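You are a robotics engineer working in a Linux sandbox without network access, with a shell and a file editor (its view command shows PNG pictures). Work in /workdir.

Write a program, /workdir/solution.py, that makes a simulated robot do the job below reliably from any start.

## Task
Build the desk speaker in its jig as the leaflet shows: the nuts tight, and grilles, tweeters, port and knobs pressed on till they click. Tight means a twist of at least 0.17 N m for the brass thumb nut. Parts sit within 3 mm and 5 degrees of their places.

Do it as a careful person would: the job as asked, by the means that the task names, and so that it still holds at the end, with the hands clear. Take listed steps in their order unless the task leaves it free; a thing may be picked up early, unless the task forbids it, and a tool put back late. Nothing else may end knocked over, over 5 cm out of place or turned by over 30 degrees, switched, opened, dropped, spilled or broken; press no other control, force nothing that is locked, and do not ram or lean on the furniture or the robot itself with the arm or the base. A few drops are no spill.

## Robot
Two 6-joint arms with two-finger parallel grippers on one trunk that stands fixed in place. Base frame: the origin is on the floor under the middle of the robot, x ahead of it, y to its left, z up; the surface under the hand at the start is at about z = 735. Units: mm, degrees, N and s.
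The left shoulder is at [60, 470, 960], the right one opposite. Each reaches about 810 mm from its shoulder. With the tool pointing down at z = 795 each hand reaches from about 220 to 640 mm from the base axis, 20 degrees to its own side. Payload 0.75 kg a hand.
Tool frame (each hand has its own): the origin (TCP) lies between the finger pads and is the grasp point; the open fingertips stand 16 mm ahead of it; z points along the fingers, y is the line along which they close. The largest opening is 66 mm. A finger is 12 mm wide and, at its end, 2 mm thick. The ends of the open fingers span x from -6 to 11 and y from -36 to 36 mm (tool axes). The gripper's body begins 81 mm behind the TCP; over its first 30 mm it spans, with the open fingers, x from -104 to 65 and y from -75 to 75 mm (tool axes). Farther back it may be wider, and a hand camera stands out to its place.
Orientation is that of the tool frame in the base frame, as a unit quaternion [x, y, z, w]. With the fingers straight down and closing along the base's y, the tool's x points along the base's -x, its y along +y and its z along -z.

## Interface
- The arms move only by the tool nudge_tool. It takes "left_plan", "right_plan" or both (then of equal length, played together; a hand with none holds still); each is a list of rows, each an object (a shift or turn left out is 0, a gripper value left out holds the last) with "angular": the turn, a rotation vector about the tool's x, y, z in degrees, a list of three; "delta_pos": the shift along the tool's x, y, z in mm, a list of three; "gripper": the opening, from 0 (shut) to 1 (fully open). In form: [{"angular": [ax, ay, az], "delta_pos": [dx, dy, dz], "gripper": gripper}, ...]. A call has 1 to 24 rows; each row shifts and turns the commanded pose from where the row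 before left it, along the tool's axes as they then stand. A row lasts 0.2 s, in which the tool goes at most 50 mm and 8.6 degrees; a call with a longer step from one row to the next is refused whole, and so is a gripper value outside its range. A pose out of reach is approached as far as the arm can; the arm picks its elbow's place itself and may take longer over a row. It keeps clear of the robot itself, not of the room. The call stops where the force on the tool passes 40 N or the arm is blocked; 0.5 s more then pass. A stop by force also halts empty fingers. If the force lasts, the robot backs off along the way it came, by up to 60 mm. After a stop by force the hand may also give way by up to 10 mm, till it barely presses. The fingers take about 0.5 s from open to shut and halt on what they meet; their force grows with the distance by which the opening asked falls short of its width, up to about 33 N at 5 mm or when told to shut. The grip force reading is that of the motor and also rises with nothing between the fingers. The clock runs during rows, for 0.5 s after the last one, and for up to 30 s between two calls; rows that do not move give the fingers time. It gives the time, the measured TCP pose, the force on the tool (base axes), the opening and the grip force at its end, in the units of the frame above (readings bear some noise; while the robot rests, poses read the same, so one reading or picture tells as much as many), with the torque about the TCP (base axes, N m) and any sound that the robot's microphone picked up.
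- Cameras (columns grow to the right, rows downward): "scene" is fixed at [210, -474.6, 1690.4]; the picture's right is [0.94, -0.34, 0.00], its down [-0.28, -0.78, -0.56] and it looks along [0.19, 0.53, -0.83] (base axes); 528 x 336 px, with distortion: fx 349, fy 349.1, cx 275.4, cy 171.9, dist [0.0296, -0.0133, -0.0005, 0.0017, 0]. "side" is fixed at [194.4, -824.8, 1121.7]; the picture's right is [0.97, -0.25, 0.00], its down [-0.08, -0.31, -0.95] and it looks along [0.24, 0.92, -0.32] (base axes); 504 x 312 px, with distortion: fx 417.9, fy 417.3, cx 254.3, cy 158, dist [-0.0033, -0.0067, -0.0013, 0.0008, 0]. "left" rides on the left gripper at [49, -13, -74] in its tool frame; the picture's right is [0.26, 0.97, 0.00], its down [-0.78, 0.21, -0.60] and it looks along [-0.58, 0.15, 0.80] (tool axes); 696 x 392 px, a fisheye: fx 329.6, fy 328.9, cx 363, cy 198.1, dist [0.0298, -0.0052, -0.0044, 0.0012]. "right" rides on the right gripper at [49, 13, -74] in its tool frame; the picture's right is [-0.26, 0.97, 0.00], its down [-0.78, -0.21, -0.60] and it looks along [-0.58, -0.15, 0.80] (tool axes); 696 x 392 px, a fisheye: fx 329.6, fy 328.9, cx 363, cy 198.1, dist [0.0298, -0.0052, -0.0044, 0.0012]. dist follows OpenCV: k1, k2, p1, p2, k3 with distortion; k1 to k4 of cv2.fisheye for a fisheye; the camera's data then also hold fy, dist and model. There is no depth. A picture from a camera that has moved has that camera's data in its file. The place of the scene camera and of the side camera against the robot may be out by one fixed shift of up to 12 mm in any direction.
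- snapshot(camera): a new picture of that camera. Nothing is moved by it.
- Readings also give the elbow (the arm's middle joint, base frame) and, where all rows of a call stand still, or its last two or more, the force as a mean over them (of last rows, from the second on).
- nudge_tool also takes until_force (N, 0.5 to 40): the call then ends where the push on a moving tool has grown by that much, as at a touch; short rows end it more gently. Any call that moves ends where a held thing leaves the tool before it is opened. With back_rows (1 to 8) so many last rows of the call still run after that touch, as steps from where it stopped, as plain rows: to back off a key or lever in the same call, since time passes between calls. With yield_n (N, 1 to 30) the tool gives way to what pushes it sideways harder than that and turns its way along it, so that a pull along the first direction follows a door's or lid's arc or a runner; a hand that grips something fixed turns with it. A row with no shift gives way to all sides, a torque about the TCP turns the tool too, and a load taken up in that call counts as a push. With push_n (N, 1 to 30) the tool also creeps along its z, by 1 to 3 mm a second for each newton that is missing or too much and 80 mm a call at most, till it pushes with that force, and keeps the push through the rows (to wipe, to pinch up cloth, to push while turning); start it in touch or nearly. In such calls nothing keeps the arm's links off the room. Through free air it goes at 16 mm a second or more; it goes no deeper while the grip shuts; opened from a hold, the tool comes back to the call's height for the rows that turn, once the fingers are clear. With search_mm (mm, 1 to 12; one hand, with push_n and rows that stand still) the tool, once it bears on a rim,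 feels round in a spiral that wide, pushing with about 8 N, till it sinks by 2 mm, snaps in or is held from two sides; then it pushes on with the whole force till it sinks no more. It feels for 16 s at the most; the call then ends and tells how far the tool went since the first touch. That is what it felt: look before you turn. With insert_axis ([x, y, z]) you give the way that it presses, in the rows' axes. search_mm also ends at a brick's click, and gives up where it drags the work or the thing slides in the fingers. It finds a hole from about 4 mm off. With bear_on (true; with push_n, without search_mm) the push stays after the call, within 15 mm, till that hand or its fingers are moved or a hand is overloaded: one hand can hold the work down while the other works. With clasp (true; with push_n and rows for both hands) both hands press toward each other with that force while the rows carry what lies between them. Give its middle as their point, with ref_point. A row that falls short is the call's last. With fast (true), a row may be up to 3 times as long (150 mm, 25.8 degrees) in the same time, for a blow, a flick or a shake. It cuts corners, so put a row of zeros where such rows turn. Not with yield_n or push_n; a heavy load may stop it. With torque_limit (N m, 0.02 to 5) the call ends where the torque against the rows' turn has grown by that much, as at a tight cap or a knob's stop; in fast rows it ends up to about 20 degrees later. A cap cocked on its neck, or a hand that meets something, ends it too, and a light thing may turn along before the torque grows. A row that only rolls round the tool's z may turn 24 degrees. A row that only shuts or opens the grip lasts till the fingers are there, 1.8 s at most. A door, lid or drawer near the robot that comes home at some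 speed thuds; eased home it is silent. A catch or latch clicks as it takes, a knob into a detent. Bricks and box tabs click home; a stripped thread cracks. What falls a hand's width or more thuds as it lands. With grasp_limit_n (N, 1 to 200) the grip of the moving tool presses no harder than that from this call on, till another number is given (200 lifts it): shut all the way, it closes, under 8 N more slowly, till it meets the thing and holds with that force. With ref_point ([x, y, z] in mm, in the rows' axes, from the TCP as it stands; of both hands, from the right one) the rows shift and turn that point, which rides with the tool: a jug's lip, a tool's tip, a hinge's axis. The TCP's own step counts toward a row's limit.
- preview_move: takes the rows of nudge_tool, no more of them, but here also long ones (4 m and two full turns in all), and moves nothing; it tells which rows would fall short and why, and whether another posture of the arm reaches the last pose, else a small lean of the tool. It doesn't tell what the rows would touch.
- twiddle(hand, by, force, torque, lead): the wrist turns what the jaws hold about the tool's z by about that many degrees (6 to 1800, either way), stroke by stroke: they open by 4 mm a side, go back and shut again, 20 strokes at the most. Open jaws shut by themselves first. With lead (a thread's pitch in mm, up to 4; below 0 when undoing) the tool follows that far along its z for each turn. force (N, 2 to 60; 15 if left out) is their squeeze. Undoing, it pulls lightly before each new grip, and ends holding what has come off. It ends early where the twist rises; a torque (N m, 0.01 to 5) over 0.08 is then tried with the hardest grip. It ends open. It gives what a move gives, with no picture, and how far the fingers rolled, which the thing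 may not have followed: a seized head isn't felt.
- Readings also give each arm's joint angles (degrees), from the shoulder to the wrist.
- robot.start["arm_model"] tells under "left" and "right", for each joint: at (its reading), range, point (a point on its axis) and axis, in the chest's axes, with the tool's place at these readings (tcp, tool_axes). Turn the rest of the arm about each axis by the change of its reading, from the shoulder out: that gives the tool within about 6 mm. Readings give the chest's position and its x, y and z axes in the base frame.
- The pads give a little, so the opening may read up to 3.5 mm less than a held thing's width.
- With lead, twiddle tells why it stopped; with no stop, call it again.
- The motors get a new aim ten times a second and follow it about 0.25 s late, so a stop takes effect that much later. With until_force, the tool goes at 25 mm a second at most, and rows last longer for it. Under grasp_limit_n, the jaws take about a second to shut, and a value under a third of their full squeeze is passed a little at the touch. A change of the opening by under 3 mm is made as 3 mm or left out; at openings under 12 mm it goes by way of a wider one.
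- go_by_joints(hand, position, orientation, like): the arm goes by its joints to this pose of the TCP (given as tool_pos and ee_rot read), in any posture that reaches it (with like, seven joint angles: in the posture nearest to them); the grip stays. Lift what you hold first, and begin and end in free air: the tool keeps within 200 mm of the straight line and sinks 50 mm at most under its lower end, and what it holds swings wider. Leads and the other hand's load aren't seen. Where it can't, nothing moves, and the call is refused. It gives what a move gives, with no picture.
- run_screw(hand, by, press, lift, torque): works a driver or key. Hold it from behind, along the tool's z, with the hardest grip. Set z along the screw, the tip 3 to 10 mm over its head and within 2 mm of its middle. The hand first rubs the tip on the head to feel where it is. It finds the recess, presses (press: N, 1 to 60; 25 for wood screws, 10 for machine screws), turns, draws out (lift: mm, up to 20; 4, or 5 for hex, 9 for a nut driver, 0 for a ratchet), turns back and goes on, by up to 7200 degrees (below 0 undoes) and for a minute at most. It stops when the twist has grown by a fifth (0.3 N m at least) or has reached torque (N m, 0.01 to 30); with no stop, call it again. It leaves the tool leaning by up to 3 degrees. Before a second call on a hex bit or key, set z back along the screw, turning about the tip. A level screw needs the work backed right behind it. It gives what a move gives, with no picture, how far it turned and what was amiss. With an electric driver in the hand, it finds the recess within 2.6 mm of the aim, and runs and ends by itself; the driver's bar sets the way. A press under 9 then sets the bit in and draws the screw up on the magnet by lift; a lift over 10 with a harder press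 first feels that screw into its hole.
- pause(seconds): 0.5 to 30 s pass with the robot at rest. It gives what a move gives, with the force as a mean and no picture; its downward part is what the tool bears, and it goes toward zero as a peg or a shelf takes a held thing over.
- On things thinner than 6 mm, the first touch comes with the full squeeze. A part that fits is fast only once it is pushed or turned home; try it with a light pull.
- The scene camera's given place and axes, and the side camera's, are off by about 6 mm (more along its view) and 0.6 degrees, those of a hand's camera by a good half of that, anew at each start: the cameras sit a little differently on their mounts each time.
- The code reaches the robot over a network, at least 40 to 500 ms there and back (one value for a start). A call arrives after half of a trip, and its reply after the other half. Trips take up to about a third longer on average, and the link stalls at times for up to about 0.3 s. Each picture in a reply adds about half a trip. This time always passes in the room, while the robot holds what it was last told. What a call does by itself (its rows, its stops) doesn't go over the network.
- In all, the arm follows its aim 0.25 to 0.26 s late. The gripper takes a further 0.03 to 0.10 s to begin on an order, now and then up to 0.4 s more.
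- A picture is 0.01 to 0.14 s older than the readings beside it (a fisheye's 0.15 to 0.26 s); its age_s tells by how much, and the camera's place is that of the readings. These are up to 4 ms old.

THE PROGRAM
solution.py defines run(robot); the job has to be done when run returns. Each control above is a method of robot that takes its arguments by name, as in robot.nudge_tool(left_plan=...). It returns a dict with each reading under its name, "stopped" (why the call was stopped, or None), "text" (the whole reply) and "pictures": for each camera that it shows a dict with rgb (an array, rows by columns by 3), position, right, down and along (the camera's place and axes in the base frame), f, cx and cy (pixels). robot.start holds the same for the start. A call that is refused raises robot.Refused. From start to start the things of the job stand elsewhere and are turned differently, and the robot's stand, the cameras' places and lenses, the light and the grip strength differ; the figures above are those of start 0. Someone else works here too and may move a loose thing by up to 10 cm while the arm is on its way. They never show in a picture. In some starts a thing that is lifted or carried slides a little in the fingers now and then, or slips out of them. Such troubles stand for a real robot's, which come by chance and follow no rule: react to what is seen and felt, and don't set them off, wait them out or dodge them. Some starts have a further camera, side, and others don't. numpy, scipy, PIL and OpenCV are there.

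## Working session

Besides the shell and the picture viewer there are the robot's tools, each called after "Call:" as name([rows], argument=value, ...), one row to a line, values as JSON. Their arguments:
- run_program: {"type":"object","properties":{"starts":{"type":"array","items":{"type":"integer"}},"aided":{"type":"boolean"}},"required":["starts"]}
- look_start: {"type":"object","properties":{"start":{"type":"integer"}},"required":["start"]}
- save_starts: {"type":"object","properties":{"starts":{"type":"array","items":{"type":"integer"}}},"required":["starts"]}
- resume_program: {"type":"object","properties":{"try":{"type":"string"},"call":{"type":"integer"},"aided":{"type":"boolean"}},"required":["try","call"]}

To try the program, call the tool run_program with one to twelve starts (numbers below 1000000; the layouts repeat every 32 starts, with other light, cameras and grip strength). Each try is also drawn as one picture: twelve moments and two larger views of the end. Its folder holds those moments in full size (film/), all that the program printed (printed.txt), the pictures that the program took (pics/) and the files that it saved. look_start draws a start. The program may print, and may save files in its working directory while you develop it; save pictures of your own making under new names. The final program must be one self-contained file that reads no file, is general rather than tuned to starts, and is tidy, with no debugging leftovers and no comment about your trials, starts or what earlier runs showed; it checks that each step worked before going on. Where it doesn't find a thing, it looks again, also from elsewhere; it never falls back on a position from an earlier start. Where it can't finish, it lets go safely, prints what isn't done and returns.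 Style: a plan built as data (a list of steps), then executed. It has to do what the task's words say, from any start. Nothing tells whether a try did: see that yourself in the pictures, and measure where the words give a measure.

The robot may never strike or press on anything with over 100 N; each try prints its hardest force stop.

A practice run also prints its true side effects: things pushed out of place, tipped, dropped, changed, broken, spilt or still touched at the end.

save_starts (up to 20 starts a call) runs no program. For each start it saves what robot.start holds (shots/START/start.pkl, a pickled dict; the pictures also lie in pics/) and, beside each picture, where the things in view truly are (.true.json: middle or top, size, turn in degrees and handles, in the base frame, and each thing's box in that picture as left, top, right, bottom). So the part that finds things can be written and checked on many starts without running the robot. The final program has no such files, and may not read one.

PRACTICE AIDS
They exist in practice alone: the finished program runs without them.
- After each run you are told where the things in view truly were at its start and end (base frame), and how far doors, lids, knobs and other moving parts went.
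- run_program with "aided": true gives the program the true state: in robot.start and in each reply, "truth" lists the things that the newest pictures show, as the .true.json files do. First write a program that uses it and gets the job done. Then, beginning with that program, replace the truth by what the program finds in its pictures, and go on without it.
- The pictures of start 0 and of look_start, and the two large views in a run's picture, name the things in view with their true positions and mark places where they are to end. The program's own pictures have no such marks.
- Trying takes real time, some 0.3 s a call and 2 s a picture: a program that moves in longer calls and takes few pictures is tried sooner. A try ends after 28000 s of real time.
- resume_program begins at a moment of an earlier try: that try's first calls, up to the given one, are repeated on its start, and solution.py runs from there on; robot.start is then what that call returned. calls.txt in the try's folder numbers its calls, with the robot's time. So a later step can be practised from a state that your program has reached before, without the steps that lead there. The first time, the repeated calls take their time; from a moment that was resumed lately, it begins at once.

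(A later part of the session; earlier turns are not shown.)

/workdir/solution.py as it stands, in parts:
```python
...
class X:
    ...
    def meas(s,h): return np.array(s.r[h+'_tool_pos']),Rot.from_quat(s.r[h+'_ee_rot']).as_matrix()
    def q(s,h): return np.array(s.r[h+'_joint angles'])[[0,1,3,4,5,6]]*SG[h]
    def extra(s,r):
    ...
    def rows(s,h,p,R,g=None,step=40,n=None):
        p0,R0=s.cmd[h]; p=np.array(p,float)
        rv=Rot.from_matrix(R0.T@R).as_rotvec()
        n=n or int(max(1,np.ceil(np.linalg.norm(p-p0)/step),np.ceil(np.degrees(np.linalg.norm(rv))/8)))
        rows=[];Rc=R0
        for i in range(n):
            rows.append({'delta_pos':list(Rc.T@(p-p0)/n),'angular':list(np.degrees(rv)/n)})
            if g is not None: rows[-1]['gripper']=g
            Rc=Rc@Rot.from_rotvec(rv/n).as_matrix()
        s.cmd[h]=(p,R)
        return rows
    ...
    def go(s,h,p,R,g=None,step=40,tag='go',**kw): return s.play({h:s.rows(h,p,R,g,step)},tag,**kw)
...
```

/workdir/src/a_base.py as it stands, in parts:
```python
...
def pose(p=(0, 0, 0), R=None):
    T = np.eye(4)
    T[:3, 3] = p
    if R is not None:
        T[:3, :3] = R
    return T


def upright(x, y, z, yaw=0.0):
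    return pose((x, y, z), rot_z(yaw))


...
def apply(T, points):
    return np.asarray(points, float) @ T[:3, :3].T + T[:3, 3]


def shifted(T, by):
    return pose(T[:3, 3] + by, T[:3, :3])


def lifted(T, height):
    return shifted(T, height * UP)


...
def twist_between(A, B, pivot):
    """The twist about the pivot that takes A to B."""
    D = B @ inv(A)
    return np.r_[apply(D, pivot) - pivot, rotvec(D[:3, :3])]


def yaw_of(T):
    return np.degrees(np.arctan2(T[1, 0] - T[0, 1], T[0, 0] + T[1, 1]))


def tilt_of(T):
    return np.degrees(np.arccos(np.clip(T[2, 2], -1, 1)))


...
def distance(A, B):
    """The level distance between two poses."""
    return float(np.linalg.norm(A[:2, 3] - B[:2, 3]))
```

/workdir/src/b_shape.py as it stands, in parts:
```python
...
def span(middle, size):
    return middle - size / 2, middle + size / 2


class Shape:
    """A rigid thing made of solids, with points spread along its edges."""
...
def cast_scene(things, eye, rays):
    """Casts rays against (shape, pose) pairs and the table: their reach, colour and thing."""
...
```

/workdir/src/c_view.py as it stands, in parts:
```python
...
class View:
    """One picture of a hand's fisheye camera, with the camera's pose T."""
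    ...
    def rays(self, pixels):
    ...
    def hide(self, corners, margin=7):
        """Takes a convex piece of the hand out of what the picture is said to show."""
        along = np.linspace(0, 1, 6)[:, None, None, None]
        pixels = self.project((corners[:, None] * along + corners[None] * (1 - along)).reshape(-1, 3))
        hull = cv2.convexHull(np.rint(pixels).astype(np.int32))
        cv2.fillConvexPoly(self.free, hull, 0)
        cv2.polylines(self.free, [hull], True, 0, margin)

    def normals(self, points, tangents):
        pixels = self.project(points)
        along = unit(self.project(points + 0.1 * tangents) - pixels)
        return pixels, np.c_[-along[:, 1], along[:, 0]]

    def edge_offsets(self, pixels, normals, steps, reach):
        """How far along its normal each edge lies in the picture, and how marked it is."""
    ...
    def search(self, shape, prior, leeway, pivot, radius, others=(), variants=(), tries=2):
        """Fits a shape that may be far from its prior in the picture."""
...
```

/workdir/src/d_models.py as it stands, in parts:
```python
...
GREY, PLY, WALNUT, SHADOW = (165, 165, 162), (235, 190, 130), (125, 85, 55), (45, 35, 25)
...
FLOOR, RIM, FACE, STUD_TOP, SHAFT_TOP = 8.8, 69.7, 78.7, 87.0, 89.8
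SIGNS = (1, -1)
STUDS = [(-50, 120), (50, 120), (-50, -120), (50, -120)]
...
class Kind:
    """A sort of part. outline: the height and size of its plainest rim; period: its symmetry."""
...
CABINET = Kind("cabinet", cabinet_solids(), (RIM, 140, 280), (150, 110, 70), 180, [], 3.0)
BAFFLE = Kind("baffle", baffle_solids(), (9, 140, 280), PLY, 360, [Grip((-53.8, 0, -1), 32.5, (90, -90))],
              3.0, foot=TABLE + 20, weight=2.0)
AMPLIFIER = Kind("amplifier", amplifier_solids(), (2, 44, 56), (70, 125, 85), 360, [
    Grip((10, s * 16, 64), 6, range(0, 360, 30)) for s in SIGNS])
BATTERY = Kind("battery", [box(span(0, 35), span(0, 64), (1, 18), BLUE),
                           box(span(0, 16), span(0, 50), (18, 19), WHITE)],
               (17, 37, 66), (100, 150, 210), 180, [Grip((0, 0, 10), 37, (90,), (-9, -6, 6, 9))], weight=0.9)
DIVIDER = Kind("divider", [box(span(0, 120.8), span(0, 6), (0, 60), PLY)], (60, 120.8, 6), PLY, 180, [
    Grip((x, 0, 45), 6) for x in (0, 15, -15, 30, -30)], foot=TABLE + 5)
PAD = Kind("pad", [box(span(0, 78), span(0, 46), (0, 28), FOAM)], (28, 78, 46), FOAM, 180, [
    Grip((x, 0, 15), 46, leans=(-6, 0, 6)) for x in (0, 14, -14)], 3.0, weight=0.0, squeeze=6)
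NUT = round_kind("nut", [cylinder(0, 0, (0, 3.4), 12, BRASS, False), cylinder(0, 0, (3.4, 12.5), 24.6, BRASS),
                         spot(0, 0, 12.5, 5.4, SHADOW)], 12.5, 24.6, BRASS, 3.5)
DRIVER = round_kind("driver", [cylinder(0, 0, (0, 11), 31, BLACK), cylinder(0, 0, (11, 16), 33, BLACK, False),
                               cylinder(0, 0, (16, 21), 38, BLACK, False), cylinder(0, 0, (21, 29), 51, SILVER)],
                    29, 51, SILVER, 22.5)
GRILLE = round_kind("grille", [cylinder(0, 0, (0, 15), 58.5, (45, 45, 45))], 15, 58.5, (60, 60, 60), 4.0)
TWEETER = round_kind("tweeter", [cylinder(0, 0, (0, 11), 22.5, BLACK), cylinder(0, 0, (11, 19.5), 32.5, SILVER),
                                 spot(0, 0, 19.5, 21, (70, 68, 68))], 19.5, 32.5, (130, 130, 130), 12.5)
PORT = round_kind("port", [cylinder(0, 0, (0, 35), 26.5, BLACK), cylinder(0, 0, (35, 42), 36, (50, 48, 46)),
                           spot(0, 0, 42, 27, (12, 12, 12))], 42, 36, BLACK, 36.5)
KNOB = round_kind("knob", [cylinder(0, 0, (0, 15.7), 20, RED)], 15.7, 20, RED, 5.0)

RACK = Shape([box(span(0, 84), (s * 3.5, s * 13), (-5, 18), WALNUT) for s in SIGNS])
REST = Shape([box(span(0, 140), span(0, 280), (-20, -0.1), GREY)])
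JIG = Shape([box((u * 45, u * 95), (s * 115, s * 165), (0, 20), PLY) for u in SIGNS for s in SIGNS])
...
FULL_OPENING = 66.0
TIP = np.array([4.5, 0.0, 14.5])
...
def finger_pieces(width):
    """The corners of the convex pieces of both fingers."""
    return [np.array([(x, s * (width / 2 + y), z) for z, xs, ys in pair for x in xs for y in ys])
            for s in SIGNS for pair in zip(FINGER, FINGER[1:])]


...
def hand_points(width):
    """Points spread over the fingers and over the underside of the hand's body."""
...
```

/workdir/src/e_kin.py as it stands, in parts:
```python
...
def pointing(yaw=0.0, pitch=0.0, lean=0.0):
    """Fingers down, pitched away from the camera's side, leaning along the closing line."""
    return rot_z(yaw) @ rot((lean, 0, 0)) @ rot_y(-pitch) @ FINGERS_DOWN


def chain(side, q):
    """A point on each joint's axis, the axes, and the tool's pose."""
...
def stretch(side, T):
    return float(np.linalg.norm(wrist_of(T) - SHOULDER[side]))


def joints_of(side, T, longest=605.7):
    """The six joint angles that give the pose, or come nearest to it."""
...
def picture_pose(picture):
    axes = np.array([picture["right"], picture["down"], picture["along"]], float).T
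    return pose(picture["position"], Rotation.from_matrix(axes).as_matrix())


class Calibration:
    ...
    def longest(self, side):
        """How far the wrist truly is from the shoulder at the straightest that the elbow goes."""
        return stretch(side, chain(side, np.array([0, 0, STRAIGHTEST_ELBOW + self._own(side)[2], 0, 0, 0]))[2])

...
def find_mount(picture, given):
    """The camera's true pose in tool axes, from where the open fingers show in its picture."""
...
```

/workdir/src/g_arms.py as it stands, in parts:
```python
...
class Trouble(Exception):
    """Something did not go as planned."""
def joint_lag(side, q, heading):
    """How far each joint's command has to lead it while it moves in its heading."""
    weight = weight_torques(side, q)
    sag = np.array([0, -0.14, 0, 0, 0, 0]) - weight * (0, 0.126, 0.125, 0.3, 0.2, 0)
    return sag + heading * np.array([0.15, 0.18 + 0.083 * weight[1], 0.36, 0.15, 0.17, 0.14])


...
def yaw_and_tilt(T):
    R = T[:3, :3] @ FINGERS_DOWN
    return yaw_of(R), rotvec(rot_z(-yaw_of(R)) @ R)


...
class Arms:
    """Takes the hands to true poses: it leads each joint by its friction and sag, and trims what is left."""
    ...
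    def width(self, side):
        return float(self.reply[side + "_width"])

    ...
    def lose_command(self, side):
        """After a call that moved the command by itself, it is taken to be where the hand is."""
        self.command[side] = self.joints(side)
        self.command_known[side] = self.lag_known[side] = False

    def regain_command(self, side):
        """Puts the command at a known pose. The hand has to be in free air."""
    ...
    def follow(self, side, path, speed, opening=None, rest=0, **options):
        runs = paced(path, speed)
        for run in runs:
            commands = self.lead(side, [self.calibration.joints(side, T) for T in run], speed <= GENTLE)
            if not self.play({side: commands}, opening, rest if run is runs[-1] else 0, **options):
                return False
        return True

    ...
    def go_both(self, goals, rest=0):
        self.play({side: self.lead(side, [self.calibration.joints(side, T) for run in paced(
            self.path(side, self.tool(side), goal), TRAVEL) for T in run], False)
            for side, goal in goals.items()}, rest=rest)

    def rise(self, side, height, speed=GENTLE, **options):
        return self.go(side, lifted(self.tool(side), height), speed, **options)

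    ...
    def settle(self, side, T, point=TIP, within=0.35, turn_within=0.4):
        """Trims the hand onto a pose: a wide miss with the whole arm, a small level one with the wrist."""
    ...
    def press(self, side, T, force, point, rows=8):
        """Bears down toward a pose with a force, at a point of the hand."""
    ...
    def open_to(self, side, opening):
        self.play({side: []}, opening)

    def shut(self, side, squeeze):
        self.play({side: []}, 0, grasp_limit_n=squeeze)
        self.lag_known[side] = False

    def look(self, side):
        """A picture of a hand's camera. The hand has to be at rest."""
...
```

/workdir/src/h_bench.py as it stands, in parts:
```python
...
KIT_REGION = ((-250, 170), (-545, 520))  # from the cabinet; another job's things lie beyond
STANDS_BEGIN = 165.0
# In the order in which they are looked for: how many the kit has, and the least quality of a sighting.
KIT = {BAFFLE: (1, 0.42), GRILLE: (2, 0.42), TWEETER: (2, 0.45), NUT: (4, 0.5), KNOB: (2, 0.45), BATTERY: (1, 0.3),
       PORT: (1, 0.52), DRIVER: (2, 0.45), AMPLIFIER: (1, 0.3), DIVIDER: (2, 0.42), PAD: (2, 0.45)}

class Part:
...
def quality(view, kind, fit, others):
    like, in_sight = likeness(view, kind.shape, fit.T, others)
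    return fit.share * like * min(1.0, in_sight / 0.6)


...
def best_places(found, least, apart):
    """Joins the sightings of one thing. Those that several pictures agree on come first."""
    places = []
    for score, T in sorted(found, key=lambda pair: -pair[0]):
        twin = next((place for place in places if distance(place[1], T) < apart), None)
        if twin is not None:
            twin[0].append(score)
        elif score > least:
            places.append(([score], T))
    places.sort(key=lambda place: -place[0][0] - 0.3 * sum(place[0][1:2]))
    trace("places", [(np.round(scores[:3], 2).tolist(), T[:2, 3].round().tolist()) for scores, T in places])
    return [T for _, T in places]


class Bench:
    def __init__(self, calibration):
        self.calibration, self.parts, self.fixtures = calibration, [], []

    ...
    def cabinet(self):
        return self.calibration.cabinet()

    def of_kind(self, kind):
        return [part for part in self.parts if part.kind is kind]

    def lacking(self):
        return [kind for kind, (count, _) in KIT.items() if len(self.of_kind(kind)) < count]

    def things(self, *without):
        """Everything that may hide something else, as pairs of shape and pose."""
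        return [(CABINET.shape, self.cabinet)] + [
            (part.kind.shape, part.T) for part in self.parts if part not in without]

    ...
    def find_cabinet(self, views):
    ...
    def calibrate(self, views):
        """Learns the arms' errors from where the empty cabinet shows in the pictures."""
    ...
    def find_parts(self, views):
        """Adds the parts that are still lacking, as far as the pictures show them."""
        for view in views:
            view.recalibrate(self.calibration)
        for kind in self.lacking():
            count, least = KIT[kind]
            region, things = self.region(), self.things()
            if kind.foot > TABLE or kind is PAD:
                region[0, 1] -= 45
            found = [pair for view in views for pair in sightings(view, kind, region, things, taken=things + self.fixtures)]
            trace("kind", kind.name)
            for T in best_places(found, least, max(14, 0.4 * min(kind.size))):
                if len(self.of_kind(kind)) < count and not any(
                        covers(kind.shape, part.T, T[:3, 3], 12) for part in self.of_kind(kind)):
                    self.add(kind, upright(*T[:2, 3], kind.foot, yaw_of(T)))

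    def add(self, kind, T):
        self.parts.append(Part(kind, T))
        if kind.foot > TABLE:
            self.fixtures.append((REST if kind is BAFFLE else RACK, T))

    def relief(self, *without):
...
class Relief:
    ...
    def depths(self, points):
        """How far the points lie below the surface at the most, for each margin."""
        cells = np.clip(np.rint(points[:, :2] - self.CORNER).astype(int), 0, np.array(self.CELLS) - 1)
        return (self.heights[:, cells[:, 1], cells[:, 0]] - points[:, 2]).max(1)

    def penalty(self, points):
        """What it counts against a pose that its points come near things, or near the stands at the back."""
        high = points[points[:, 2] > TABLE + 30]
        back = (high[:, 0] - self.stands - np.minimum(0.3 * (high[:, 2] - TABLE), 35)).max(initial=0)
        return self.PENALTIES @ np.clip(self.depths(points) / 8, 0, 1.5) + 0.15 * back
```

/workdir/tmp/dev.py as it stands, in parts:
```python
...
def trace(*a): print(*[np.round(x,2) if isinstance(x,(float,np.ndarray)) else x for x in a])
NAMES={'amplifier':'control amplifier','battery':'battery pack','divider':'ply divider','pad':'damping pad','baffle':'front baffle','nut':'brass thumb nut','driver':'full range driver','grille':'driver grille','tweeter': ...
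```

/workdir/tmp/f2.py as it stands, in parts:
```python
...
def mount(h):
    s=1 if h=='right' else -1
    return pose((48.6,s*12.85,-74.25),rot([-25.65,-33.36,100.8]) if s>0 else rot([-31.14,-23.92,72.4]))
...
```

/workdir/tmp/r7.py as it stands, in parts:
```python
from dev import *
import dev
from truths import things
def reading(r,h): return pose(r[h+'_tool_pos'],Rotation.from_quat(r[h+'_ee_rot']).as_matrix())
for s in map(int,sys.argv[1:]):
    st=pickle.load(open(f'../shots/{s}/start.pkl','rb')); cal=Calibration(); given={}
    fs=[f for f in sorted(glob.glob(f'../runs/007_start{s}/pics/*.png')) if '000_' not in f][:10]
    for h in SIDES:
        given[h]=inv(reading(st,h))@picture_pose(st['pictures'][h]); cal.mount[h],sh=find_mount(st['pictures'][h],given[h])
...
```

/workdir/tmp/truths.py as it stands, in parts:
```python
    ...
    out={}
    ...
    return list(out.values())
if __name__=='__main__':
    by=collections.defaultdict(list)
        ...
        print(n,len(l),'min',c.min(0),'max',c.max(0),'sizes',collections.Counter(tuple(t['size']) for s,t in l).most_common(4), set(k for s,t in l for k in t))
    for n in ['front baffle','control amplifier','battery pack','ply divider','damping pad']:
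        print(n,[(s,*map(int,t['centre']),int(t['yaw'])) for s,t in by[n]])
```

```bash
cd /workdir; python3 - <<'E'
p='/workdir/src/d_models.py'; s=open(p).read()
a=s.index('RACK = Shape'); b=s.index('REST = Shape')
s=s[:a]+'''RACK_SLOTS = (22, -22)
RACK = Shape([box(span(0, 84), (y + s * 3.5, y + s * 13), (-5, 18), WALNUT, False) for s in SIGNS for y in RACK_SLOTS])
FULL_RACK = Kind("divider rack", RACK.solids + [box(span(0, 120.8), span(y, 6), (0, 60), PLY) for y in RACK_SLOTS],
                 (60, 120.8, 50), (150, 115, 70), 180, [], 3.0, foot=DIVIDER.foot)
'''+s[b:]
open(p,'w').write(s)
p='/workdir/src/h_bench.py'; s=open(p).read()
s=s.replace("DIVIDER: (2, 0.42)","FULL_RACK: (1, 0.35)")
s=s.replace('''        self.parts.append(Part(kind, T))
        if kind.foot > TABLE:
            self.fixtures.append((REST if kind is BAFFLE else RACK, T))
''','''        if kind is FULL_RACK:
            self.fixtures.append((RACK, T))
            self.parts += [Part(DIVIDER, T @ pose((0, y, 0))) for y in RACK_SLOTS]
        else:
            self.fixtures += [(REST, T)] if kind is BAFFLE else []
            self.parts.append(Part(kind, T))
''')
s=s.replace('''        return [kind for kind, (count, _) in KIT.items() if len(self.of_kind(kind)) < count]''','''        return [kind for kind, (count, _) in KIT.items()
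                if len(self.of_kind(DIVIDER if kind is FULL_RACK else kind)) < count]''')
s=s.replace('''            count, least = KIT[kind]
''','''            least = KIT[kind][1]
''').replace("if len(self.of_kind(kind)) < count and not any(","if kind in self.lacking() and not any(")
s=s.replace('''        return self.PENALTIES @ np.clip(self.depths(points) / 8, 0, 1.5) + 0.15 * back
''','''        return self.PENALTIES @ np.clip(self.depths(points) / 8, 0, 1.5) + 0.15 * self.overreach(points) + near
''').replace('''        high = points[points[:, 2] > TABLE + 30]
        back = (high[:, 0] - self.stands - np.minimum(0.3 * (high[:, 2] - TABLE), 35)).max(initial=0)
''','''        near = 0.08 * max(0, TRUNK_FRONT - points[:, 0].min())
''').replace('''    def penalty(self, points):
        """What it counts against a pose that its points come near things, or near the stands at the back."""''','''    def overreach(self, points):
        """How far the points reach into where the leaflet and the other stands may be."""
        high = points[points[:, 2] > TABLE + 30]
        return (high[:, 0] - self.stands - np.minimum(0.3 * (high[:, 2] - TABLE), 35)).max(initial=0)

    def penalty(self, points):
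        """What it counts against a pose that its points come near things, the stands or the trunk."""''').replace("STANDS_BEGIN = 165.0","STANDS_BEGIN, TRUNK_FRONT = 165.0, 185.0")
open(p,'w').write(s)
E
cat > src/i_plan.py <<'E'

# ---------------------------------------------------------------------------------------------
# Choosing how to hold a part, and by which way it gets to its place
# ---------------------------------------------------------------------------------------------

PICK_SLACK, RELEASE_SLACK = 11.0, 6.0
RELAY_COST = 5.0


class Hold:
    """A hand on a part. G is the tool's pose in the part's axes."""

    def __init__(self, side, grip, turn):
        self.side, self.grip, self.pitch, self.G = side, grip, turn[1], grip.tool(*turn)


class Leg:
    """One carry. Its two poses are those of the part, turned within its symmetry as the hold needs."""

    def __init__(self, cost, hold=None, source=None, target=None, final=True):
        self.cost, self.hold, self.source, self.target, self.final = cost, hold, source, target, final


def posture_cost(side, T, rise, longest):
    """What it counts against a pose that the arm is near its limits there or straight above it."""
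    spare = longest - max(stretch(side, T), stretch(side, lifted(T, rise)))
    if spare < 2:
        return np.inf
    _, lift, elbow, roll, bend, spin = joints_of(side, T)
    if lift > 65 or elbow > 165 or abs(roll) > 115 or not 24 < bend < 118 or abs(spin) > 158:
        return np.inf
    return max(0, 16 - spare) / 6 + max(0, 50 - bend) / 12 + (spin / 110) ** 2


class Planner:
    def __init__(self, bench, part):
        self.bench, self.part, self.kind, self.relief = bench, part, part.kind, bench.relief(part)
        self.longest = {side: bench.calibration.longest(side) for side in SIDES}
        self.points = {slack: hand_points(min(FULL_OPENING, self.kind.grips[0].width + slack))
                       for slack in (PICK_SLACK, RELEASE_SLACK)}

    def costs(self, holds, T, rise, slack):
        """For each hold that works on the part at T: its cost, and the part's best turn for it."""
        turns = [T @ upright(0, 0, 0, yaw) for yaw in range(0, 360, self.kind.period)]
        table = {}
        for hold in holds:
            for U in turns:
                tool = U @ hold.G
                cost = posture_cost(hold.side, tool, rise, self.longest[hold.side]) + 0.04 * abs(hold.pitch)
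                if cost < table.get(hold, (np.inf,))[0]:
                    cost += self.relief.penalty(apply(tool, self.points[slack]))
                    if cost < table.get(hold, (np.inf,))[0]:
                        table[hold] = cost, U
        return table

    def free_spots(self):
        """Places on the table between the arms where the part may be put down for a while."""
        if self.kind.foot > TABLE:
            return []
        x, y = self.bench.cabinet[:2, 3]
        angle = np.linspace(0, 2 * np.pi, 24, False)
        disc = np.vstack([r * np.c_[np.cos(angle), np.sin(angle), 0 * angle]
                          for r in np.linspace(0, self.kind.radius, 5)])
        spots = [upright(x - back, aside, TABLE) for aside in sorted(range(-200, 201, 20), key=abs)
                 for back in (190, 165, 140, 115)]
        spots = [T for T in spots if self.relief.depths(apply(T, disc))[-1] < 0]
        chosen = []
        for T in spots:
            if all(distance(T, U) > 30 for U in chosen):
                chosen.append(T)
        return [T @ upright(0, 0, 0, yaw) for T in chosen[:12] for yaw in range(0, self.kind.period, 30)]

    def first_leg(self, target, rise, stops=(), avoid=()):
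        """The first carry of the best way to the target, straight or by a stop where the grip is changed."""
        holds = [Hold(side, grip, turn) for side in SIDES for grip in self.kind.grips for turn in grip.turns]
        taking = self.costs(holds, self.part.T, self.kind.height + 10, PICK_SLACK)
        giving = self.costs(holds, target, rise, RELEASE_SLACK)
        legs = [Leg(taking[hold][0] + giving[hold][0], hold, taking[hold][1], giving[hold][1])
                for hold in taking if hold in giving]
        best = min(legs, key=lambda leg: leg.cost, default=Leg(np.inf))
        first, second = (sorted(table, key=lambda hold: table[hold][0]) for table in (taking, giving))
        if first and second and best.cost > taking[first[0]][0] + giving[second[0]][0] + RELAY_COST:
            for stop in [*stops, *self.free_spots()]:
                down = self.costs(first[:16], stop, self.kind.height + 15, RELEASE_SLACK)
                up = self.costs(second[:16], stop, self.kind.height + 15, PICK_SLACK)
                onward = RELAY_COST + min((up[hold][0] + giving[hold][0] for hold in up), default=np.inf)
                for hold, (cost, U) in down.items():
                    if taking[hold][0] + cost + onward < best.cost:
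                        best = Leg(taking[hold][0] + cost + onward, hold, taking[hold][1], U, final=False)
        return best
E
cat > src/j_work.py <<'E'

# ---------------------------------------------------------------------------------------------
# Looking, taking and fitting
# ---------------------------------------------------------------------------------------------

MIRROR = {"left": 1, "right": -1}
LOOK_BACK = 58.0


def station(side, x, y, z, yaw=0.0, pitch=0.0):
    """A pose of the left hand, or its mirror image for the right one."""
    return pose((x, MIRROR[side] * y, z), pointing(MIRROR[side] * yaw, pitch))


def parking(side):
    return station(side, 330, 430, 1000)


def levelled(T):
    return upright(*T[:3, 3], yaw_of(T))


class Worker:
    def __init__(self, robot):
        self.arms = Arms(robot)
        self.calibration = self.arms.calibration
        self.bench = Bench(self.calibration)
        self.hold = None

    # Getting about

    def travel(self, side, goal, part=None, opening=None, rest=3):
        """Takes a hand, with the part that it may hold, over everything on the way to a pose."""
        arms, relief = self.arms, self.bench.relief(part)
        other = SIDES[1 - SIDES.index(side)]
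        if distance(arms.tool(other), parking(other)) > 40 and distance(goal, parking(side)) > 1:
            self.travel(other, parking(other), rest=0)
        points = hand_points(arms.width(side) if opening is None else max(opening, arms.width(side)))
        if part:
            points = np.vstack([points, apply(inv(self.hold.G), part.kind.shape.rigid_edges[:, :3])])
        start = arms.tool(side)
        samples = [arms.path(side, start, goal)(s) for s in np.linspace(0, 1, 30)]
        wanting = [relief.depths(apply(T, points))[-1] + 14 for T in samples]
        level = max([T[2, 3] + more for T, more in zip(samples, wanting) if more > 0], default=0)
        if level > start[2, 3] + 2:
            arms.rise(side, level - start[2, 3], 20)
        arms.regain_command(side)
        start, above = arms.tool(side), lifted(goal, max(0, level - goal[2, 3]))
        path, last = arms.path(side, start, above), level < goal[2, 3] + 2
        allowed = [relief.overreach(apply(T, points)) for T in (start, above)]

        def clear_of_stands(s):
            excess = relief.overreach(apply(path(s), points)) - np.interp(s, (0, 1), allowed)
            return shifted(path(s), np.array([-max(excess, 0), 0, 0]))

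        if not (arms.follow(side, clear_of_stands, TRAVEL, opening, rest * last)
                and (last or arms.go(side, goal, 20, rest=rest))):
            raise Trouble(f"the {side} arm was stopped on its way")

    def survey(self):
        """Finds the cameras' mounts, the cabinet and the kit's parts."""
        arms, bench, views = self.arms, self.bench, []
        for side in SIDES:
            picture = arms.robot.start["pictures"][side]
            self.calibration.mount[side], share = find_mount(picture, arms.given[side])
            trace("mount", side, share, twist_between(arms.given[side], self.calibration.mount[side], TIP))
            arms.regain_command(side)
        for left, right in ((290, 290), (480, 100), (290, 290), (100, 480)):
            arms.go_both({"left": station("left", 350, left, 1035, 0, -14),
                          "right": station("right", 350, right, 1035, 0, -14)}, rest=3)
            if len(views) != 4 or left != right:
                views += [arms.look(side) for side in SIDES]
        if not bench.find_cabinet(views):
            raise Trouble("the cabinet is not in sight")
        for side in SIDES:
            x, y = bench.cabinet[:2, 3] * (1, MIRROR[side])
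            self.travel(side, station(side, x + 30, y + 215, 985, -80))
            views.append(arms.look(side))
        bench.calibrate(views)
        bench.find_parts(views)
        trace("calibration", self.calibration.x)

    # Seeing

    def sight(self, view, part, T):
        """Fits a part that stands near T. Gives the fit, or None where the picture doesn't show it there."""
        kind, others = part.kind, self.bench.things(part)
        leeway = [6, 6, 2.5, 0.5, 0.5, 0.01 if kind.round else 5]
        fit = view.search(kind.shape, T, leeway, apply(T, kind.middle), 30, others)
        score = quality(view, kind, fit, others) if fit.count else 0.0
        trace("sight", kind.name, fit.share, fit.count, score, twist_between(T, fit.T, T[:3, 3]))
        trace_fit("sight", view, [(kind.shape, fit.T)], others)
        return fit if score > 0.25 else None

    def see_held(self, view, part):
        """Finds how the part sits in the fingers."""
        hold, kind = self.hold, part.kind
        T = view.tool @ inv(hold.G)
        axes = np.kron(np.eye(2), view.tool[:3, :3])
        leeway = axes @ np.diag(np.square([2.0, 0.8, 2.0, 1.5, 3.0, 1.5])) @ axes.T
        fit = view.fit(kind.shape, T, leeway, apply(view.tool, TIP), (), (12, 8, 5, 3, 2))
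        moved = twist_between(T, fit.T, apply(view.tool, TIP))
        trace("held", kind.name, fit.share, fit.count, axes.T @ moved)
        if fit.share > 0.35:
            hold.G = inv(fit.T) @ view.tool
        part.T = view.tool @ inv(hold.G)

    def see_host(self, view, host, *without):
        """Finds the cabinet, or the baffle on it, in a picture."""
        shape, T = (host.kind.shape, host.T) if host else (CABINET.shape, self.bench.cabinet)
        others = [(part.kind.shape, part.T) for part in self.bench.parts if part is not host and part not in without]
        fit = view.search(shape, T, [5, 5, 4, 1.0, 1.0, 1.5], view.eye, 24, others)
        trace("host", fit.share, fit.count, twist_between(T, fit.T, T[:3, 3]))
        trace_fit("host", view, [(shape, fit.T)] + [(p.kind.shape, p.T) for p in self.bench.parts if
                  np.linalg.norm(p.T[:3, 3] - apply(view.tool, TIP)) < 90 and p is not host and p not in without], others)
        if fit.share < 0.35 or fit.count < 40:
            raise Trouble("the cabinet is not where it was")
        return fit.T

    # Taking

    def pick(self, part, leg):
        arms, hold, kind, side = self.arms, leg.hold, part.kind, leg.hold.side
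        back = pose((0, 0, -LOOK_BACK - kind.height + hold.grip.point[2]))
        self.travel(side, leg.source @ hold.G @ back, opening=FULL_OPENING)
        fit = self.sight(arms.look(side), part, leg.source)
        if fit is None:
            raise Trouble(f"the {kind.name} is not where it was")
        part.T = fit.T
        grasp = part.T @ hold.G
        above = lifted(grasp, kind.height - hold.grip.point[2] + 5)
        arms.go(side, above, GENTLE, hold.grip.width + PICK_SLACK, rest=1)
        arms.settle(side, above, TIP, 0.6, 1.0)
        arms.go(side, shifted(arms.tool(side), (grasp - arms.tool(side))[2, 3] * UP), 2 * CREEP, rest=1)
        trace("down", arms.miss(side, grasp, TIP))
        G = inv(part.T) @ arms.tool(side)
        arms.shut(side, kind.squeeze)
        trace("shut", arms.width(side), arms.reply[side + "_grip_force"], arms.miss(side, grasp, TIP))
        if arms.width(side) < 0.5 * hold.grip.width:
            self.let_go(side, hold.grip.width, 30)
            raise Trouble(f"the fingers missed the {kind.name}")
        across = (G[:3, 3] - hold.G[:3, 3]) @ G[:3, 1]
        hold.G, self.hold = shifted(G, -across * G[:3, 1]), hold
        arms.load[side] = kind.weight, apply(inv(hold.G), kind.middle)
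        arms.rise(side, 25, GENTLE)

    def let_go(self, side, width, height):
        arms = self.arms
        arms.open_to(side, width + RELEASE_SLACK)
        arms.load[side], self.hold = (0.0, TIP), None
        arms.rise(side, height)

    # Fitting

    def line_up(self, part, host, seat, entry):
        """Brings the held part over its seat, just short of the first touch. Gives the seat's pose as seen."""
        arms, hold, side = self.arms, self.hold, self.hold.side
        for _ in range(4):
            view = arms.look(side)
            self.see_held(view, part)
            target = self.see_host(view, host, ) @ seat
            tip = inv(hold.G)[:3, 3]
            miss = arms.miss(side, lifted(target, entry + 4) @ hold.G, tip)
            trace("line up", miss)
            if np.linalg.norm(miss[:2]) < 2.5 and np.linalg.norm(miss[3:]) < 2.0 and abs(miss[2]) < 6:
                break
            arms.go(side, lifted(target, entry + 6) @ hold.G, GENTLE, rest=3)
        arms.settle(side, lifted(target, entry + 4) @ hold.G, tip, 0.25, 0.15 if part.kind is BAFFLE else 0.5)
        return target

    def height_over(self, target):
        """How far the held part is above a pose."""
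        return (self.arms.tool(self.hold.side) @ inv(self.hold.G) - target)[2, 3]

    def lower(self, target, height, speed=CREEP):
        """Lowers the held part straight down to a height over a pose. Tells by how much it fell short."""
        side = self.hold.side
        self.arms.rise(side, height - self.height_over(target), speed, rest=2)
        trace("lower", height, self.height_over(target), self.arms.miss(side, target @ self.hold.G, inv(self.hold.G)[:3, 3]),
              self.arms.force(side), self.arms.width(side))
        return self.height_over(target) - height

    def enter(self, part, target, entry):
        """Lowers the part past its first touch, feeling about where it catches."""
        arms, side = self.arms, self.hold.side
        for aside in ((0, 0), (0.9, 0), (-0.9, 0), (0, 0.9), (0, -0.9), (0.9, 0.9), (-0.9, -0.9), (0.9, -0.9), (-0.9, 0.9)):
            if aside != (0, 0):
                arms.rise(side, entry + 7 - self.height_over(target), CREEP)
                goal = shifted(target, (*aside, entry + 3)) @ self.hold.G
                arms.go(side, goal, CREEP, rest=1)
                arms.settle(side, goal, inv(self.hold.G)[:3, 3], 0.25)
            if self.lower(target, entry - 4.5) < 2.0:
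                return
            arms.lag_known[side] = False
        raise Trouble(f"the {part.kind.name} does not go in")

    def check(self, part, host, seat, side):
        """Looks at a part that was let go. Gives how far it is from its seat."""
        arms = self.arms
        self.travel(side, arms.tool(side) @ pose((0, 0, -30)), opening=FULL_OPENING)
        view = arms.look(side)
        target = self.see_host(view, host, part) @ seat
        others = self.bench.things(part) if host is None else [(host.kind.shape, target @ inv(seat))]
        fit = view.fit(part.kind.shape, target, [3, 3, 3, 3, 3, 0.01 if part.kind.round else 3], None, others, (8, 5, 3, 2))
        trace("check", part.kind.name, fit.share, fit.count, twist_between(target, fit.T, target[:3, 3]))
        trace_fit("check", view, [(part.kind.shape, fit.T)], others)

    def fit(self, step):
        arms, bench = self.arms, self.bench
        host = next((part for part in bench.of_kind(BAFFLE) if part.fitted), None)
        base = host.T if host else bench.cabinet
        target = bench.cabinet @ step.seat
        for _ in range(3):
            loose = [part for part in bench.of_kind(step.kind) if not part.fitted]
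            stops = [bench.cabinet @ seat for seat in step.stops]
            leg, part = min(((Planner(bench, part).first_leg(target, step.entry + 10, stops), part) for part in loose),
                            key=lambda pair: pair[0].cost + distance(pair[1].T, target) / 300)
            if leg.hold is None:
                raise Trouble(f"the {step.kind.name} is out of reach")
            hold, side = leg.hold, leg.hold.side
            trace("LEG", step.kind.name, leg.cost, leg.final, side, hold.pitch, leg.source[:3, 3], yaw_and_tilt(leg.source @ hold.G),
                  leg.target[:3, 3], yaw_and_tilt(leg.target @ hold.G))
            self.pick(part, leg)
            seat = inv(base) @ leg.target
            if leg.final or leg.target[2, 3] > TABLE + 1:
                self.travel(side, lifted(leg.target, step.entry + 12) @ hold.G, part)
                seen = self.line_up(part, host, seat, step.entry)
                step.finish(self, part, seen, step)
                part.T = leg.target
                self.let_go(side, hold.grip.width, max(30, step.entry + 10))
                self.check(part, host, seat, side)
            else:
                self.travel(side, lifted(leg.target, 16) @ hold.G, part)
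                self.see_held(arms.look(side), part)
                arms.go(side, lifted(leg.target, 8) @ hold.G, GENTLE)
                self.lower(leg.target, -2.5)
                part.T = leg.target
                self.let_go(side, hold.grip.width, part.kind.height + 10)
            if leg.final:
                part.fitted = True
                return

    def lay_in(self, part, target, step):
        self.enter(part, target, step.entry)
        if step.entry > 14:
            self.lower(target, 4, 2 * CREEP)
        self.lower(target, -2.0)

    def click_in(self, part, target, step):
        arms, side = self.arms, self.hold.side
        self.enter(part, target, step.entry)
        self.lower(target, 1.0)
        clicks = arms.clicks
        for force in (8, 14, 20, 26, 31):
            here = arms.tool(side)
            arms.press(side, lifted(here, -0.5), force, inv(self.hold.G)[:3, 3], 3)
            trace("press", force, self.height_over(target), arms.miss(side, target @ self.hold.G, inv(self.hold.G)[:3, 3]), arms.force(side))
            if arms.clicks > clicks:
                break
        arms.press(side, arms.tool(side), 2, TIP, 3)

    def screw_on(self, part, target, step):
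        arms, side = self.arms, self.hold.side
        self.lower(target, step.entry - 4)
        for _ in range(12):
            arms.call("twiddle", hand=side, by=360, force=12, torque=0.22, lead=1.0)
            arms.lose_command(side)
            trace("twiddle", self.height_over(target), arms.width(side))
            arms.call("pause", seconds=0.6)
            arms.look(side)
            if "twist" in arms.reply["text"]:
                break
E
cat > src/k_run.py <<'E'

# ---------------------------------------------------------------------------------------------
# The plan
# ---------------------------------------------------------------------------------------------

class Step:
    """A part, its seat in the cabinet's axes, how far above that it first may touch, and how it is fixed."""

    def __init__(self, kind, seat, entry, finish, stops=()):
        self.kind, self.seat, self.entry, self.finish = kind, pose(seat), entry, finish
        self.stops = [pose(stop) for stop in stops]


PLAN = [
    Step(BATTERY, (-26, 0, FLOOR), 7.5, Worker.lay_in),
    Step(AMPLIFIER, (29, 0, FLOOR), 9.0, Worker.lay_in),
    Step(DIVIDER, (0, -42, FLOOR), 61.0, Worker.lay_in, stops=[(0, 42, FLOOR)]),
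    Step(DIVIDER, (0, 42, FLOOR), 61.0, Worker.lay_in),
    Step(PAD, (0, -84.5, FLOOR), 61.0, Worker.lay_in, stops=[(0, 84.5, FLOOR)]),
    Step(PAD, (0, 84.5, FLOOR), 61.0, Worker.lay_in),
    Step(BAFFLE, (0, 0, RIM), 20.0, Worker.lay_in),
    *[Step(NUT, (x, y, FACE), 8.3, Worker.screw_on) for x, y in STUDS],
    *[Step(DRIVER, (-18, y, FACE - 21), 21.0, Worker.lay_in) for y in (78, -78)],
    *[Step(GRILLE, (-18, y, FACE), 10.0, Worker.click_in) for y in (78, -78)],
    Step(PORT, (-26, 0, FACE - 35), 35.0, Worker.click_in),
    *[Step(TWEETER, (38, y, FACE - 11), 11.0, Worker.click_in) for y in (78, -78)],
    *[Step(KNOB, (39, y, FACE + 1), 10.0, Worker.click_in) for y in (16, -16)],
]


def run(robot):
    worker = Worker(robot)
    worker.survey()
    for step in PLAN:
        try:
            worker.fit(step)
        except Trouble as trouble:
            print(trouble)
            if worker.hold:
                worker.let_go(worker.hold.side, worker.hold.grip.width, 60)
E
cat > tmp/devtail.py <<'E'


# ---- development only ----
import pickle as _pickle, traceback as _traceback, time as _time
np.set_printoptions(suppress=True, precision=2, linewidth=250)
_LOG, _STATE = [], {"calls": 0, "time": 0.0, "file": None}


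def _short(x):
    if isinstance(x, (float, np.floating)): return "%.2f" % x
    if isinstance(x, np.ndarray): return "[" + " ".join("%.1f" % v if abs(v) >= 10 else "%.2f" % v for v in x.ravel()) + "]"
    if isinstance(x, tuple): return "(" + " ".join(map(_short, x)) + ")"
    return str(x)


def trace(*a):
    if _STATE["file"] is None: _STATE["file"] = open("trace.txt", "w")
    print("%d %.0fs" % (_STATE["calls"], _STATE["time"]), *map(_short, a), file=_STATE["file"], flush=True)


def trace_fit(tag, view, things, others=()):
    im = (255 * (np.clip(view.image, 0, 255) / 255.) ** .8 * np.where(view.free, 1, .8)[..., None]).astype(np.uint8)[..., ::-1]
    z = cv2.warpAffine(im, np.array([[2, 0, 0], [0, 2, 0]], float), (1392, 784), flags=cv2.INTER_CUBIC)
    for sh, T in things:
        rows, st = sh.seen(view, T, [o for o in others if o[1] is not T], most=5000)
        if not len(rows): continue
        px, n = view.normals(apply(T, rows[:, :3]), rows[:, 3:6] @ T[:3, :3].T); off, m = view.edge_offsets(px, n, st, 2)
        for p, o, k in zip(px, off, m):
            cv2.circle(z, tuple(np.rint(p * 32).astype(int)), 18, (0, 255, 0) if abs(o) < 1 and k > .02 else (255, 0, 255), -1, cv2.LINE_AA, 4)
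    cv2.imwrite("o%04d_%s.jpg" % (_STATE["calls"], tag), z, [cv2.IMWRITE_JPEG_QUALITY, 85])
    _LOG.append(dict(fit=tag, call=_STATE["calls"], side=view.side, q=view.q, cam=view.T, tool=view.tool, poses=[T for _, T in things]))


class _Proxy:
    def __init__(self, robot):
        self._robot, self.start, self.Refused = robot, robot.start, robot.Refused
        _LOG.append(dict(start=self._slim(robot.start)))

    @staticmethod
    def _slim(r):
        r = dict(r)
        if r.get("pictures"): r["pictures"] = {c: {k: v for k, v in p.items() if k != "rgb"} for c, p in r["pictures"].items()}
        return r

    def __getattr__(self, name):
        def call(**kw):
            _STATE["calls"] += 1
            try: r = getattr(self._robot, name)(**kw)
            except self.Refused as e:
                trace("REFUSED", name, str(e)[:200]); _LOG.append(dict(name=name, kw=kw, refused=str(e))); raise
            _STATE["time"] = r.get("time", _STATE["time"])
            _LOG.append(dict(name=name, kw=kw, reply=self._slim(r)))
            odd = [l for l in r["text"].split("\n") if not (l.startswith(("left_", "right_", "chest", "time", "stops so far")) or "joints allow" in l)]
            if name != "snapshot" and (odd or r.get("stopped")): trace("SAID", name, r.get("stopped"), " | ".join(odd)[:420])
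            return r
        return call


_run = run


def run(robot):
    global PLAN
    key = tuple(round(v) for v in robot.start["left_tool_pos"])
    near = [k for k in _STEPS if np.abs(np.subtract(k, key)).max() < 3]
    if near: PLAN = [PLAN[i] for i in _STEPS[near[0]]]
    began = _time.time()
    try: _run(_Proxy(robot))
    except Exception: print(_traceback.format_exc()[-900:])
    finally:
        print("robot %.0f s, real %.0f s, %d calls" % (_STATE["time"], _time.time() - began, _STATE["calls"]))
        _pickle.dump(_LOG, open("log.pkl", "wb"))
E
cat > tmp/build.py <<'E'
"""build.py [final] [start:steps ...]"""
import sys,glob,pickle,re,ast
src=''.join(open(f).read() for f in sorted(glob.glob('/workdir/src/[a-z]_*.py')))
if sys.argv[1:2]==['final']:
    lines=src.split('\n'); drop=set()
    for n in ast.walk(ast.parse(src)):
        if isinstance(n,ast.Expr) and isinstance(n.value,ast.Call) and getattr(n.value.func,'id','').startswith('trace'): drop|=set(range(n.lineno-1,n.end_lineno))
    src='\n'.join(l for i,l in enumerate(lines) if i not in drop)
else:
    steps={}
    for a in sys.argv[1:]:
        s,l=a.split(':'); st=pickle.load(open(f'/workdir/shots/{s}/start.pkl','rb'))
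        steps[tuple(round(v) for v in st['left_tool_pos'])]=[int(i) for i in l.split(',') if i]
    src+=open('/workdir/tmp/devtail.py').read()+f'\n\n_STEPS = {steps}\n'
compile(src,'solution.py','exec'); open('/workdir/solution.py','w').write(src)
E
cd tmp; echo "def trace_fit(*a): pass" >> dev.py; (python3 r7.py 0 5 16 > o1.txt & python3 r7.py 2 9 23 > o2.txt; wait); cat o1.txt o2.txt | grep -A1 "kind divider" | grep places
```

```text
places [([0.7, 0.68, 0.54], [573.0, 387.0])]
places [([0.65, 0.62, 0.58], [624.0, 281.0])]
places [([0.72, 0.67, 0.27], [575.0, 182.0]), ([0.45], [573.0, 135.0]), ([0.36], [612.0, -116.0])]
places [([0.86, 0.8, 0.75], [617.0, 343.0]), ([0.55, 0.45, 0.44], [572.0, 343.0]), ([0.39], [573.0, 309.0])]
places [([0.84, 0.82, 0.72], [576.0, 332.0]), ([0.59], [576.0, 356.0])]
places [([0.74, 0.73], [515.0, 340.0]), ([0.4, 0.34], [472.0, 338.0])]
```

```bash
cd /workdir/tmp; cat > mock.py <<'E'
import sys,os,pickle,numpy as np
os.makedirs('/tmp/mock',exist_ok=True); os.chdir('/tmp/mock'); sys.path.insert(0,'/workdir/tmp')
exec(open('/workdir/solution.py').read())
from truths import things
KINDS={'control amplifier':(AMPLIFIER,90),'battery pack':(BATTERY,90),'ply divider':(DIVIDER,0),'damping pad':(PAD,90),'front baffle':(BAFFLE,90),'brass thumb nut':(NUT,0),'full range driver':(DRIVER,0),'driver grille':(GRILLE,0),'small tweeter':(TWEETER,0)}
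def layout(s):
    W=[[KINDS[t['name']][0],upright(*t['centre'][:2],t['foot_top_z'][0],t['yaw']+KINDS[t['name']][1])] for t in things(s)]
    B=[T for k,T in W if k is BAFFLE][0]; C=upright(B[0,3]+70,B[1,3]-328,CABINET_FOOT); rng=np.random.default_rng(s)
    for k,n in ((NUT,4),(DRIVER,2),(GRILLE,2),(TWEETER,2),(PORT,1),(KNOB,2)):
        while sum(w[0] is k for w in W)<n:
            T=upright(*(C[:2,3]+rng.uniform((-190,-480),(130,-190))),TABLE)
            if all(distance(T,U)>k.radius+j.radius+15 for j,U in W): W.append([k,T])
    return W,C
class Mock:
    class Refused(Exception): pass
    def __init__(s,n):
        s.start=st=pickle.load(open(f'/workdir/shots/{n}/start.pkl','rb')); s.W,s.C=layout(n); s.t=0; s.held={}
        rd=lambda h:pose(st[h+'_tool_pos'],Rotation.from_quat(st[h+'_ee_rot']).as_matrix())
        s.cmd={h:rd(h) for h in SIDES}; s.q={h:joints_of(h,rd(h)) for h in SIDES}; s.w=dict.fromkeys(SIDES,66.)
        s.given={h:inv(rd(h))@picture_pose(st['pictures'][h]) for h in SIDES}; s.mount={h:find_mount(st['pictures'][h],s.given[h])[0] for h in SIDES}
        s.err={h:np.random.default_rng(n+len(h)).normal(0,1,6)*[1,.4,.6,2,1.5,2] for h in SIDES}; s.rack=[T for k,T in s.W if k is DIVIDER]; s.rack=s.rack[0]*.5+s.rack[1]*.5
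    def true(s,h): return chain(h,s.q[h]+s.err[h])[2]
    def step(s,h):
        c=joints_of(h,s.cmd[h]); a,b=(c-joint_lag(h,s.q[h],k*np.ones(6)*1.1) for k in (1,-1)); s.q[h]=np.clip(s.q[h],a,b)
        if stretch(h,s.cmd[h])>597 or abs(c[5])>175: trace('MOCK reach',stretch(h,s.cmd[h]),c)
        if h in s.held: w,G=s.held[h]; w[1]=s.true(h)@G
    def reply(s,text=''):
        s.t+=.7; r=dict(stopped=None,text=text,time=s.t)
        for h in SIDES:
            T=chain(h,s.q[h])[2]; r.update({h+'_tool_pos':T[:3,3].round(1),h+'_ee_rot':Rotation.from_matrix(T[:3,:3]).as_quat().round(3),h+'_width':s.w[h],h+'_force':[0,0,0],h+'_torque':[0,0,0],h+'_grip_force':0,h+'_joint angles':[0]*7})
        return r
    def grip(s,h,g):
        if h in s.held and g>s.w[h]: del s.held[h]
        if g==0 and h not in s.held:
            tip=apply(s.true(h),TIP); d,w,gr=min(((np.linalg.norm(apply(w[1],gr.point)-tip),w,gr) for w in s.W for gr in w[0].grips),key=lambda a:a[0])
            if d<8: s.held[h]=w,inv(s.true(h))@w[1]; s.w[h]=gr.width-1
        if h not in s.held: s.w[h]=g
    def nudge_tool(s,**kw):
        for h in SIDES:
            rows=kw.get(h+'_plan',[]); assert len(rows)<=24
            for r in rows:
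                d,a=r.get('delta_pos',[0,0,0]),r.get('angular',[0,0,0]); assert np.linalg.norm(d)<=50 and np.linalg.norm(a)<=8.6
                s.cmd[h]=s.cmd[h]@pose(d,rot(a)); s.step(h); s.t+=.2
                if 'gripper' in r: s.grip(h,66*r['gripper'])
        return s.reply()
    def go_by_joints(s,hand,position,orientation,like): s.cmd[hand]=pose(position,Rotation.from_quat(orientation).as_matrix()); s.step(hand); return s.reply()
    def pause(s,seconds): return s.reply()
    def twiddle(s,hand,**k): s.held.pop(hand,0); s.w[hand]=33; return s.reply('twist')
    def snapshot(s,camera):
        h=camera; p=dict(s.start['pictures'][h]); T=chain(h,s.q[h])[2]@s.given[h]; p.update(position=T[:3,3],right=T[:3,0],down=T[:3,1],along=T[:3,2])
        v=View(p,s.true(h)@s.mount[h]); px=np.dstack(np.meshgrid(np.arange(696.),np.arange(392.))).reshape(-1,2)
        col=cast_scene([(CABINET.shape,s.C),(RACK,s.rack)]+[(k.shape,U) for k,U in s.W],v.eye,v.rays(px))[1].reshape(392,696,3)
        for c in finger_pieces(s.w[h]): v.hide(apply(s.true(h),c),1)
        p['rgb']=(col*np.where(v.free,1,.1)[...,None]).astype(np.uint8); return dict(stopped=None,text='',pictures={h:p})
if __name__=='__main__':
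    m=Mock(int(sys.argv[1])); run(m)
    for k,T in m.W:
        U=inv(m.C)@T
        if abs(U[0,3])<70 and abs(U[1,3])<140: print(k.name,U[:3,3],'%.1f %.1f'%(yaw_of(U),tilt_of(U)))
E
python3 build.py 16:0,1,2,4,6,7,11; timeout 560 python3 mock.py 16; grep -v "miss\|places\|kind" /tmp/mock/trace.txt | cut -c1-200 | head -70
```

```text
the cabinet is not where it was
the cabinet is not where it was
the cabinet is not where it was
robot 349 s, real 87 s, 226 calls
battery [-26.53   0.57   6.76] 179.9 0.2
amplifier [28.95  0.11  6.69] -0.0 0.0
pad [  0.09 -84.38   6.77] -180.0 0.1
divider [  0.86 -41.28   6.82] -0.0 0.2
baffle [  1.23  -2.83 110.77] -0.1 0.9
driver [-17.72  77.99  92.56] -102.1 0.1
nut [-49.89 120.4   85.28] -130.1 0.2
0 0s mount left 0.91 [-4.89 0.29 -0.53 -0.08 0.13 0.07]
1 1s SAID go_by_joints None 
1 1s mount right 0.97 [-2.09 -0.34 -0.53 -0.11 0.02 0.00]
2 1s SAID go_by_joints None 
3 8s SAID nudge_tool None 
6 13s SAID nudge_tool None 
9 18s SAID nudge_tool None 
10 23s SAID nudge_tool None 
12 23s cabinet 0.97 566
13 24s SAID nudge_tool None 
14 29s SAID nudge_tool None 
16 32s SAID nudge_tool None 
17 36s SAID nudge_tool None 
18 36s calibrate right 0.96 841 [5.54 -7.08 -3.21 -3.15 -2.17 -1.83]
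18 36s calibrate right 0.94 806 [2.17 2.42 -0.58 0.25 0.01 0.06]
18 36s calibrate left 0.95 815 [0.17 1.53 -1.12 -0.25 0.04 -0.02]
18 36s calibrate left 0.98 568 [-0.17 -0.29 0.20 0.05 -0.01 0.02]
18 36s calibrate right 0.95 497 [-0.34 -0.12 -0.12 -0.05 -0.02 -0.01]
18 36s calibrate left 1.00 33 [-0.14 0.00 -0.04 -0.01 0.09 0.03]
18 36s calibrate right 0.94 372 [-0.65 -0.51 0.52 -0.01 -0.05 -0.00]
18 36s calibrate left 1.00 12 [-0.41 0.14 -0.24 0.39 -1.54 -1.60]
18 36s calibration [-0.40 0.47 0.94 0.66 0.48 -0.87 -0.01 0.00 -0.29 0.03 -0.03 -0.02 0.36 0.44 -0.81 3.36 -0.22 -1.50 0.00 0.00 -0.27 -0.04 -0.02 -0.04 479.7 -70.5 -0.08]
18 36s LEG battery 9.41 True right 8 [357.0 43.2 735.0] (-6.87 [9.03 -7.93 -0.00]) [453.7 -70.4 743.1] (89.29 [9.03 -7.93 -0.00])
19 40s SAID nudge_tool None 
20 42s SAID nudge_tool None 
21 42s sight battery 1.00 227 0.98 [-0.11 0.43 0.28 -0.02 -0.07 0.19]
22 45s SAID nudge_tool None 
23 46s SAID nudge_tool None 
23 46s down [0.02 -0.34 -0.27 -0.10 0.07 0.11]
24 47s SAID nudge_tool None 
24 47s shut 36.00 0 [0.02 -0.34 -0.27 -0.10 0.07 0.11]
25 49s SAID nudge_tool None 
26 50s SAID nudge_tool None 
27 54s SAID nudge_tool None 
28 57s SAID nudge_tool None 
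29 57s held battery 0.93 171 [0.06 -0.38 -0.06 -0.10 0.00 0.04]
29 57s host 0.99 673 [0.05 0.06 0.20 0.01 0.01 -0.00]
29 57s line up [-0.71 -1.12 -10.4 -0.26 0.03 0.05]
30 59s SAID nudge_tool None 
31 59s held battery 0.90 164 [-0.00 0.00 0.01 -0.02 -0.01 0.00]
31 59s host 0.99 607 [0.04 0.05 0.22 -0.00 0.04 0.00]
31 59s line up [-0.72 -1.05 -4.49 -0.35 0.14 0.04]
32 60s SAID nudge_tool None 
33 62s SAID nudge_tool None 
33 62s lower 3.00 3.14 [0.52 -0.60 -3.14 -0.09 -0.09 0.07] [0.00 0.00 0.00] 36.00
34 64s SAID nudge_tool None 
34 64s lower -2.00 -2.08 [0.49 -0.58 2.08 -0.08 -0.09 0.10] [0.00 0.00 0.00] 36.00
35 65s SAID nudge_tool None 
36 67s SAID nudge_tool None 
37 68s SAID nudge_tool None 
38 69s SAID nudge_tool None 
39 71s SAID nudge_tool None 
40 71s host 0.94 986 [0.03 0.10 0.19 0.01 0.03 -0.01]
40 71s check battery 1.00 180 [-0.60 0.63 -2.17 0.18 0.33 -0.11]
40 71s LEG amplifier 2.01 True right 8 [335.7 -33.6 735.0] (-45.97 [0.00 -8.00 0.00]) [508.7 -70.5 743.1] (59.92 [-0.00 -8.00 -0.00])
41 74s SAID nudge_tool None 
42 78s SAID nudge_tool None 
43 78s sight amplifier 0.97 463 0.93 [0.03 -0.09 0.34 0.03 -0.00 -0.10]
44 80s SAID nudge_tool None 
45 82s SAID nudge_tool None 
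45 82s down [-0.02 -0.36 -0.01 -0.13 0.01 0.02]
46 83s SAID nudge_tool None 
46 83s shut 5.00 0 [-0.02 -0.36 -0.01 -0.13 0.01 0.02]
47 85s SAID nudge_tool None 
48 86s SAID nudge_tool None 
49 91s SAID nudge_tool None 
50 93s SAID nudge_tool None 
51 93s held amplifier 0.94 344 [0.05 -0.36 0.02 -0.02 -0.02 -0.02]
51 93s host 0.99 568 [0.28 0.42 0.23 0.07 -0.04 0.01]
51 93s line up [-0.47 -0.02 -9.46 -0.08 0.08 -0.03]
```

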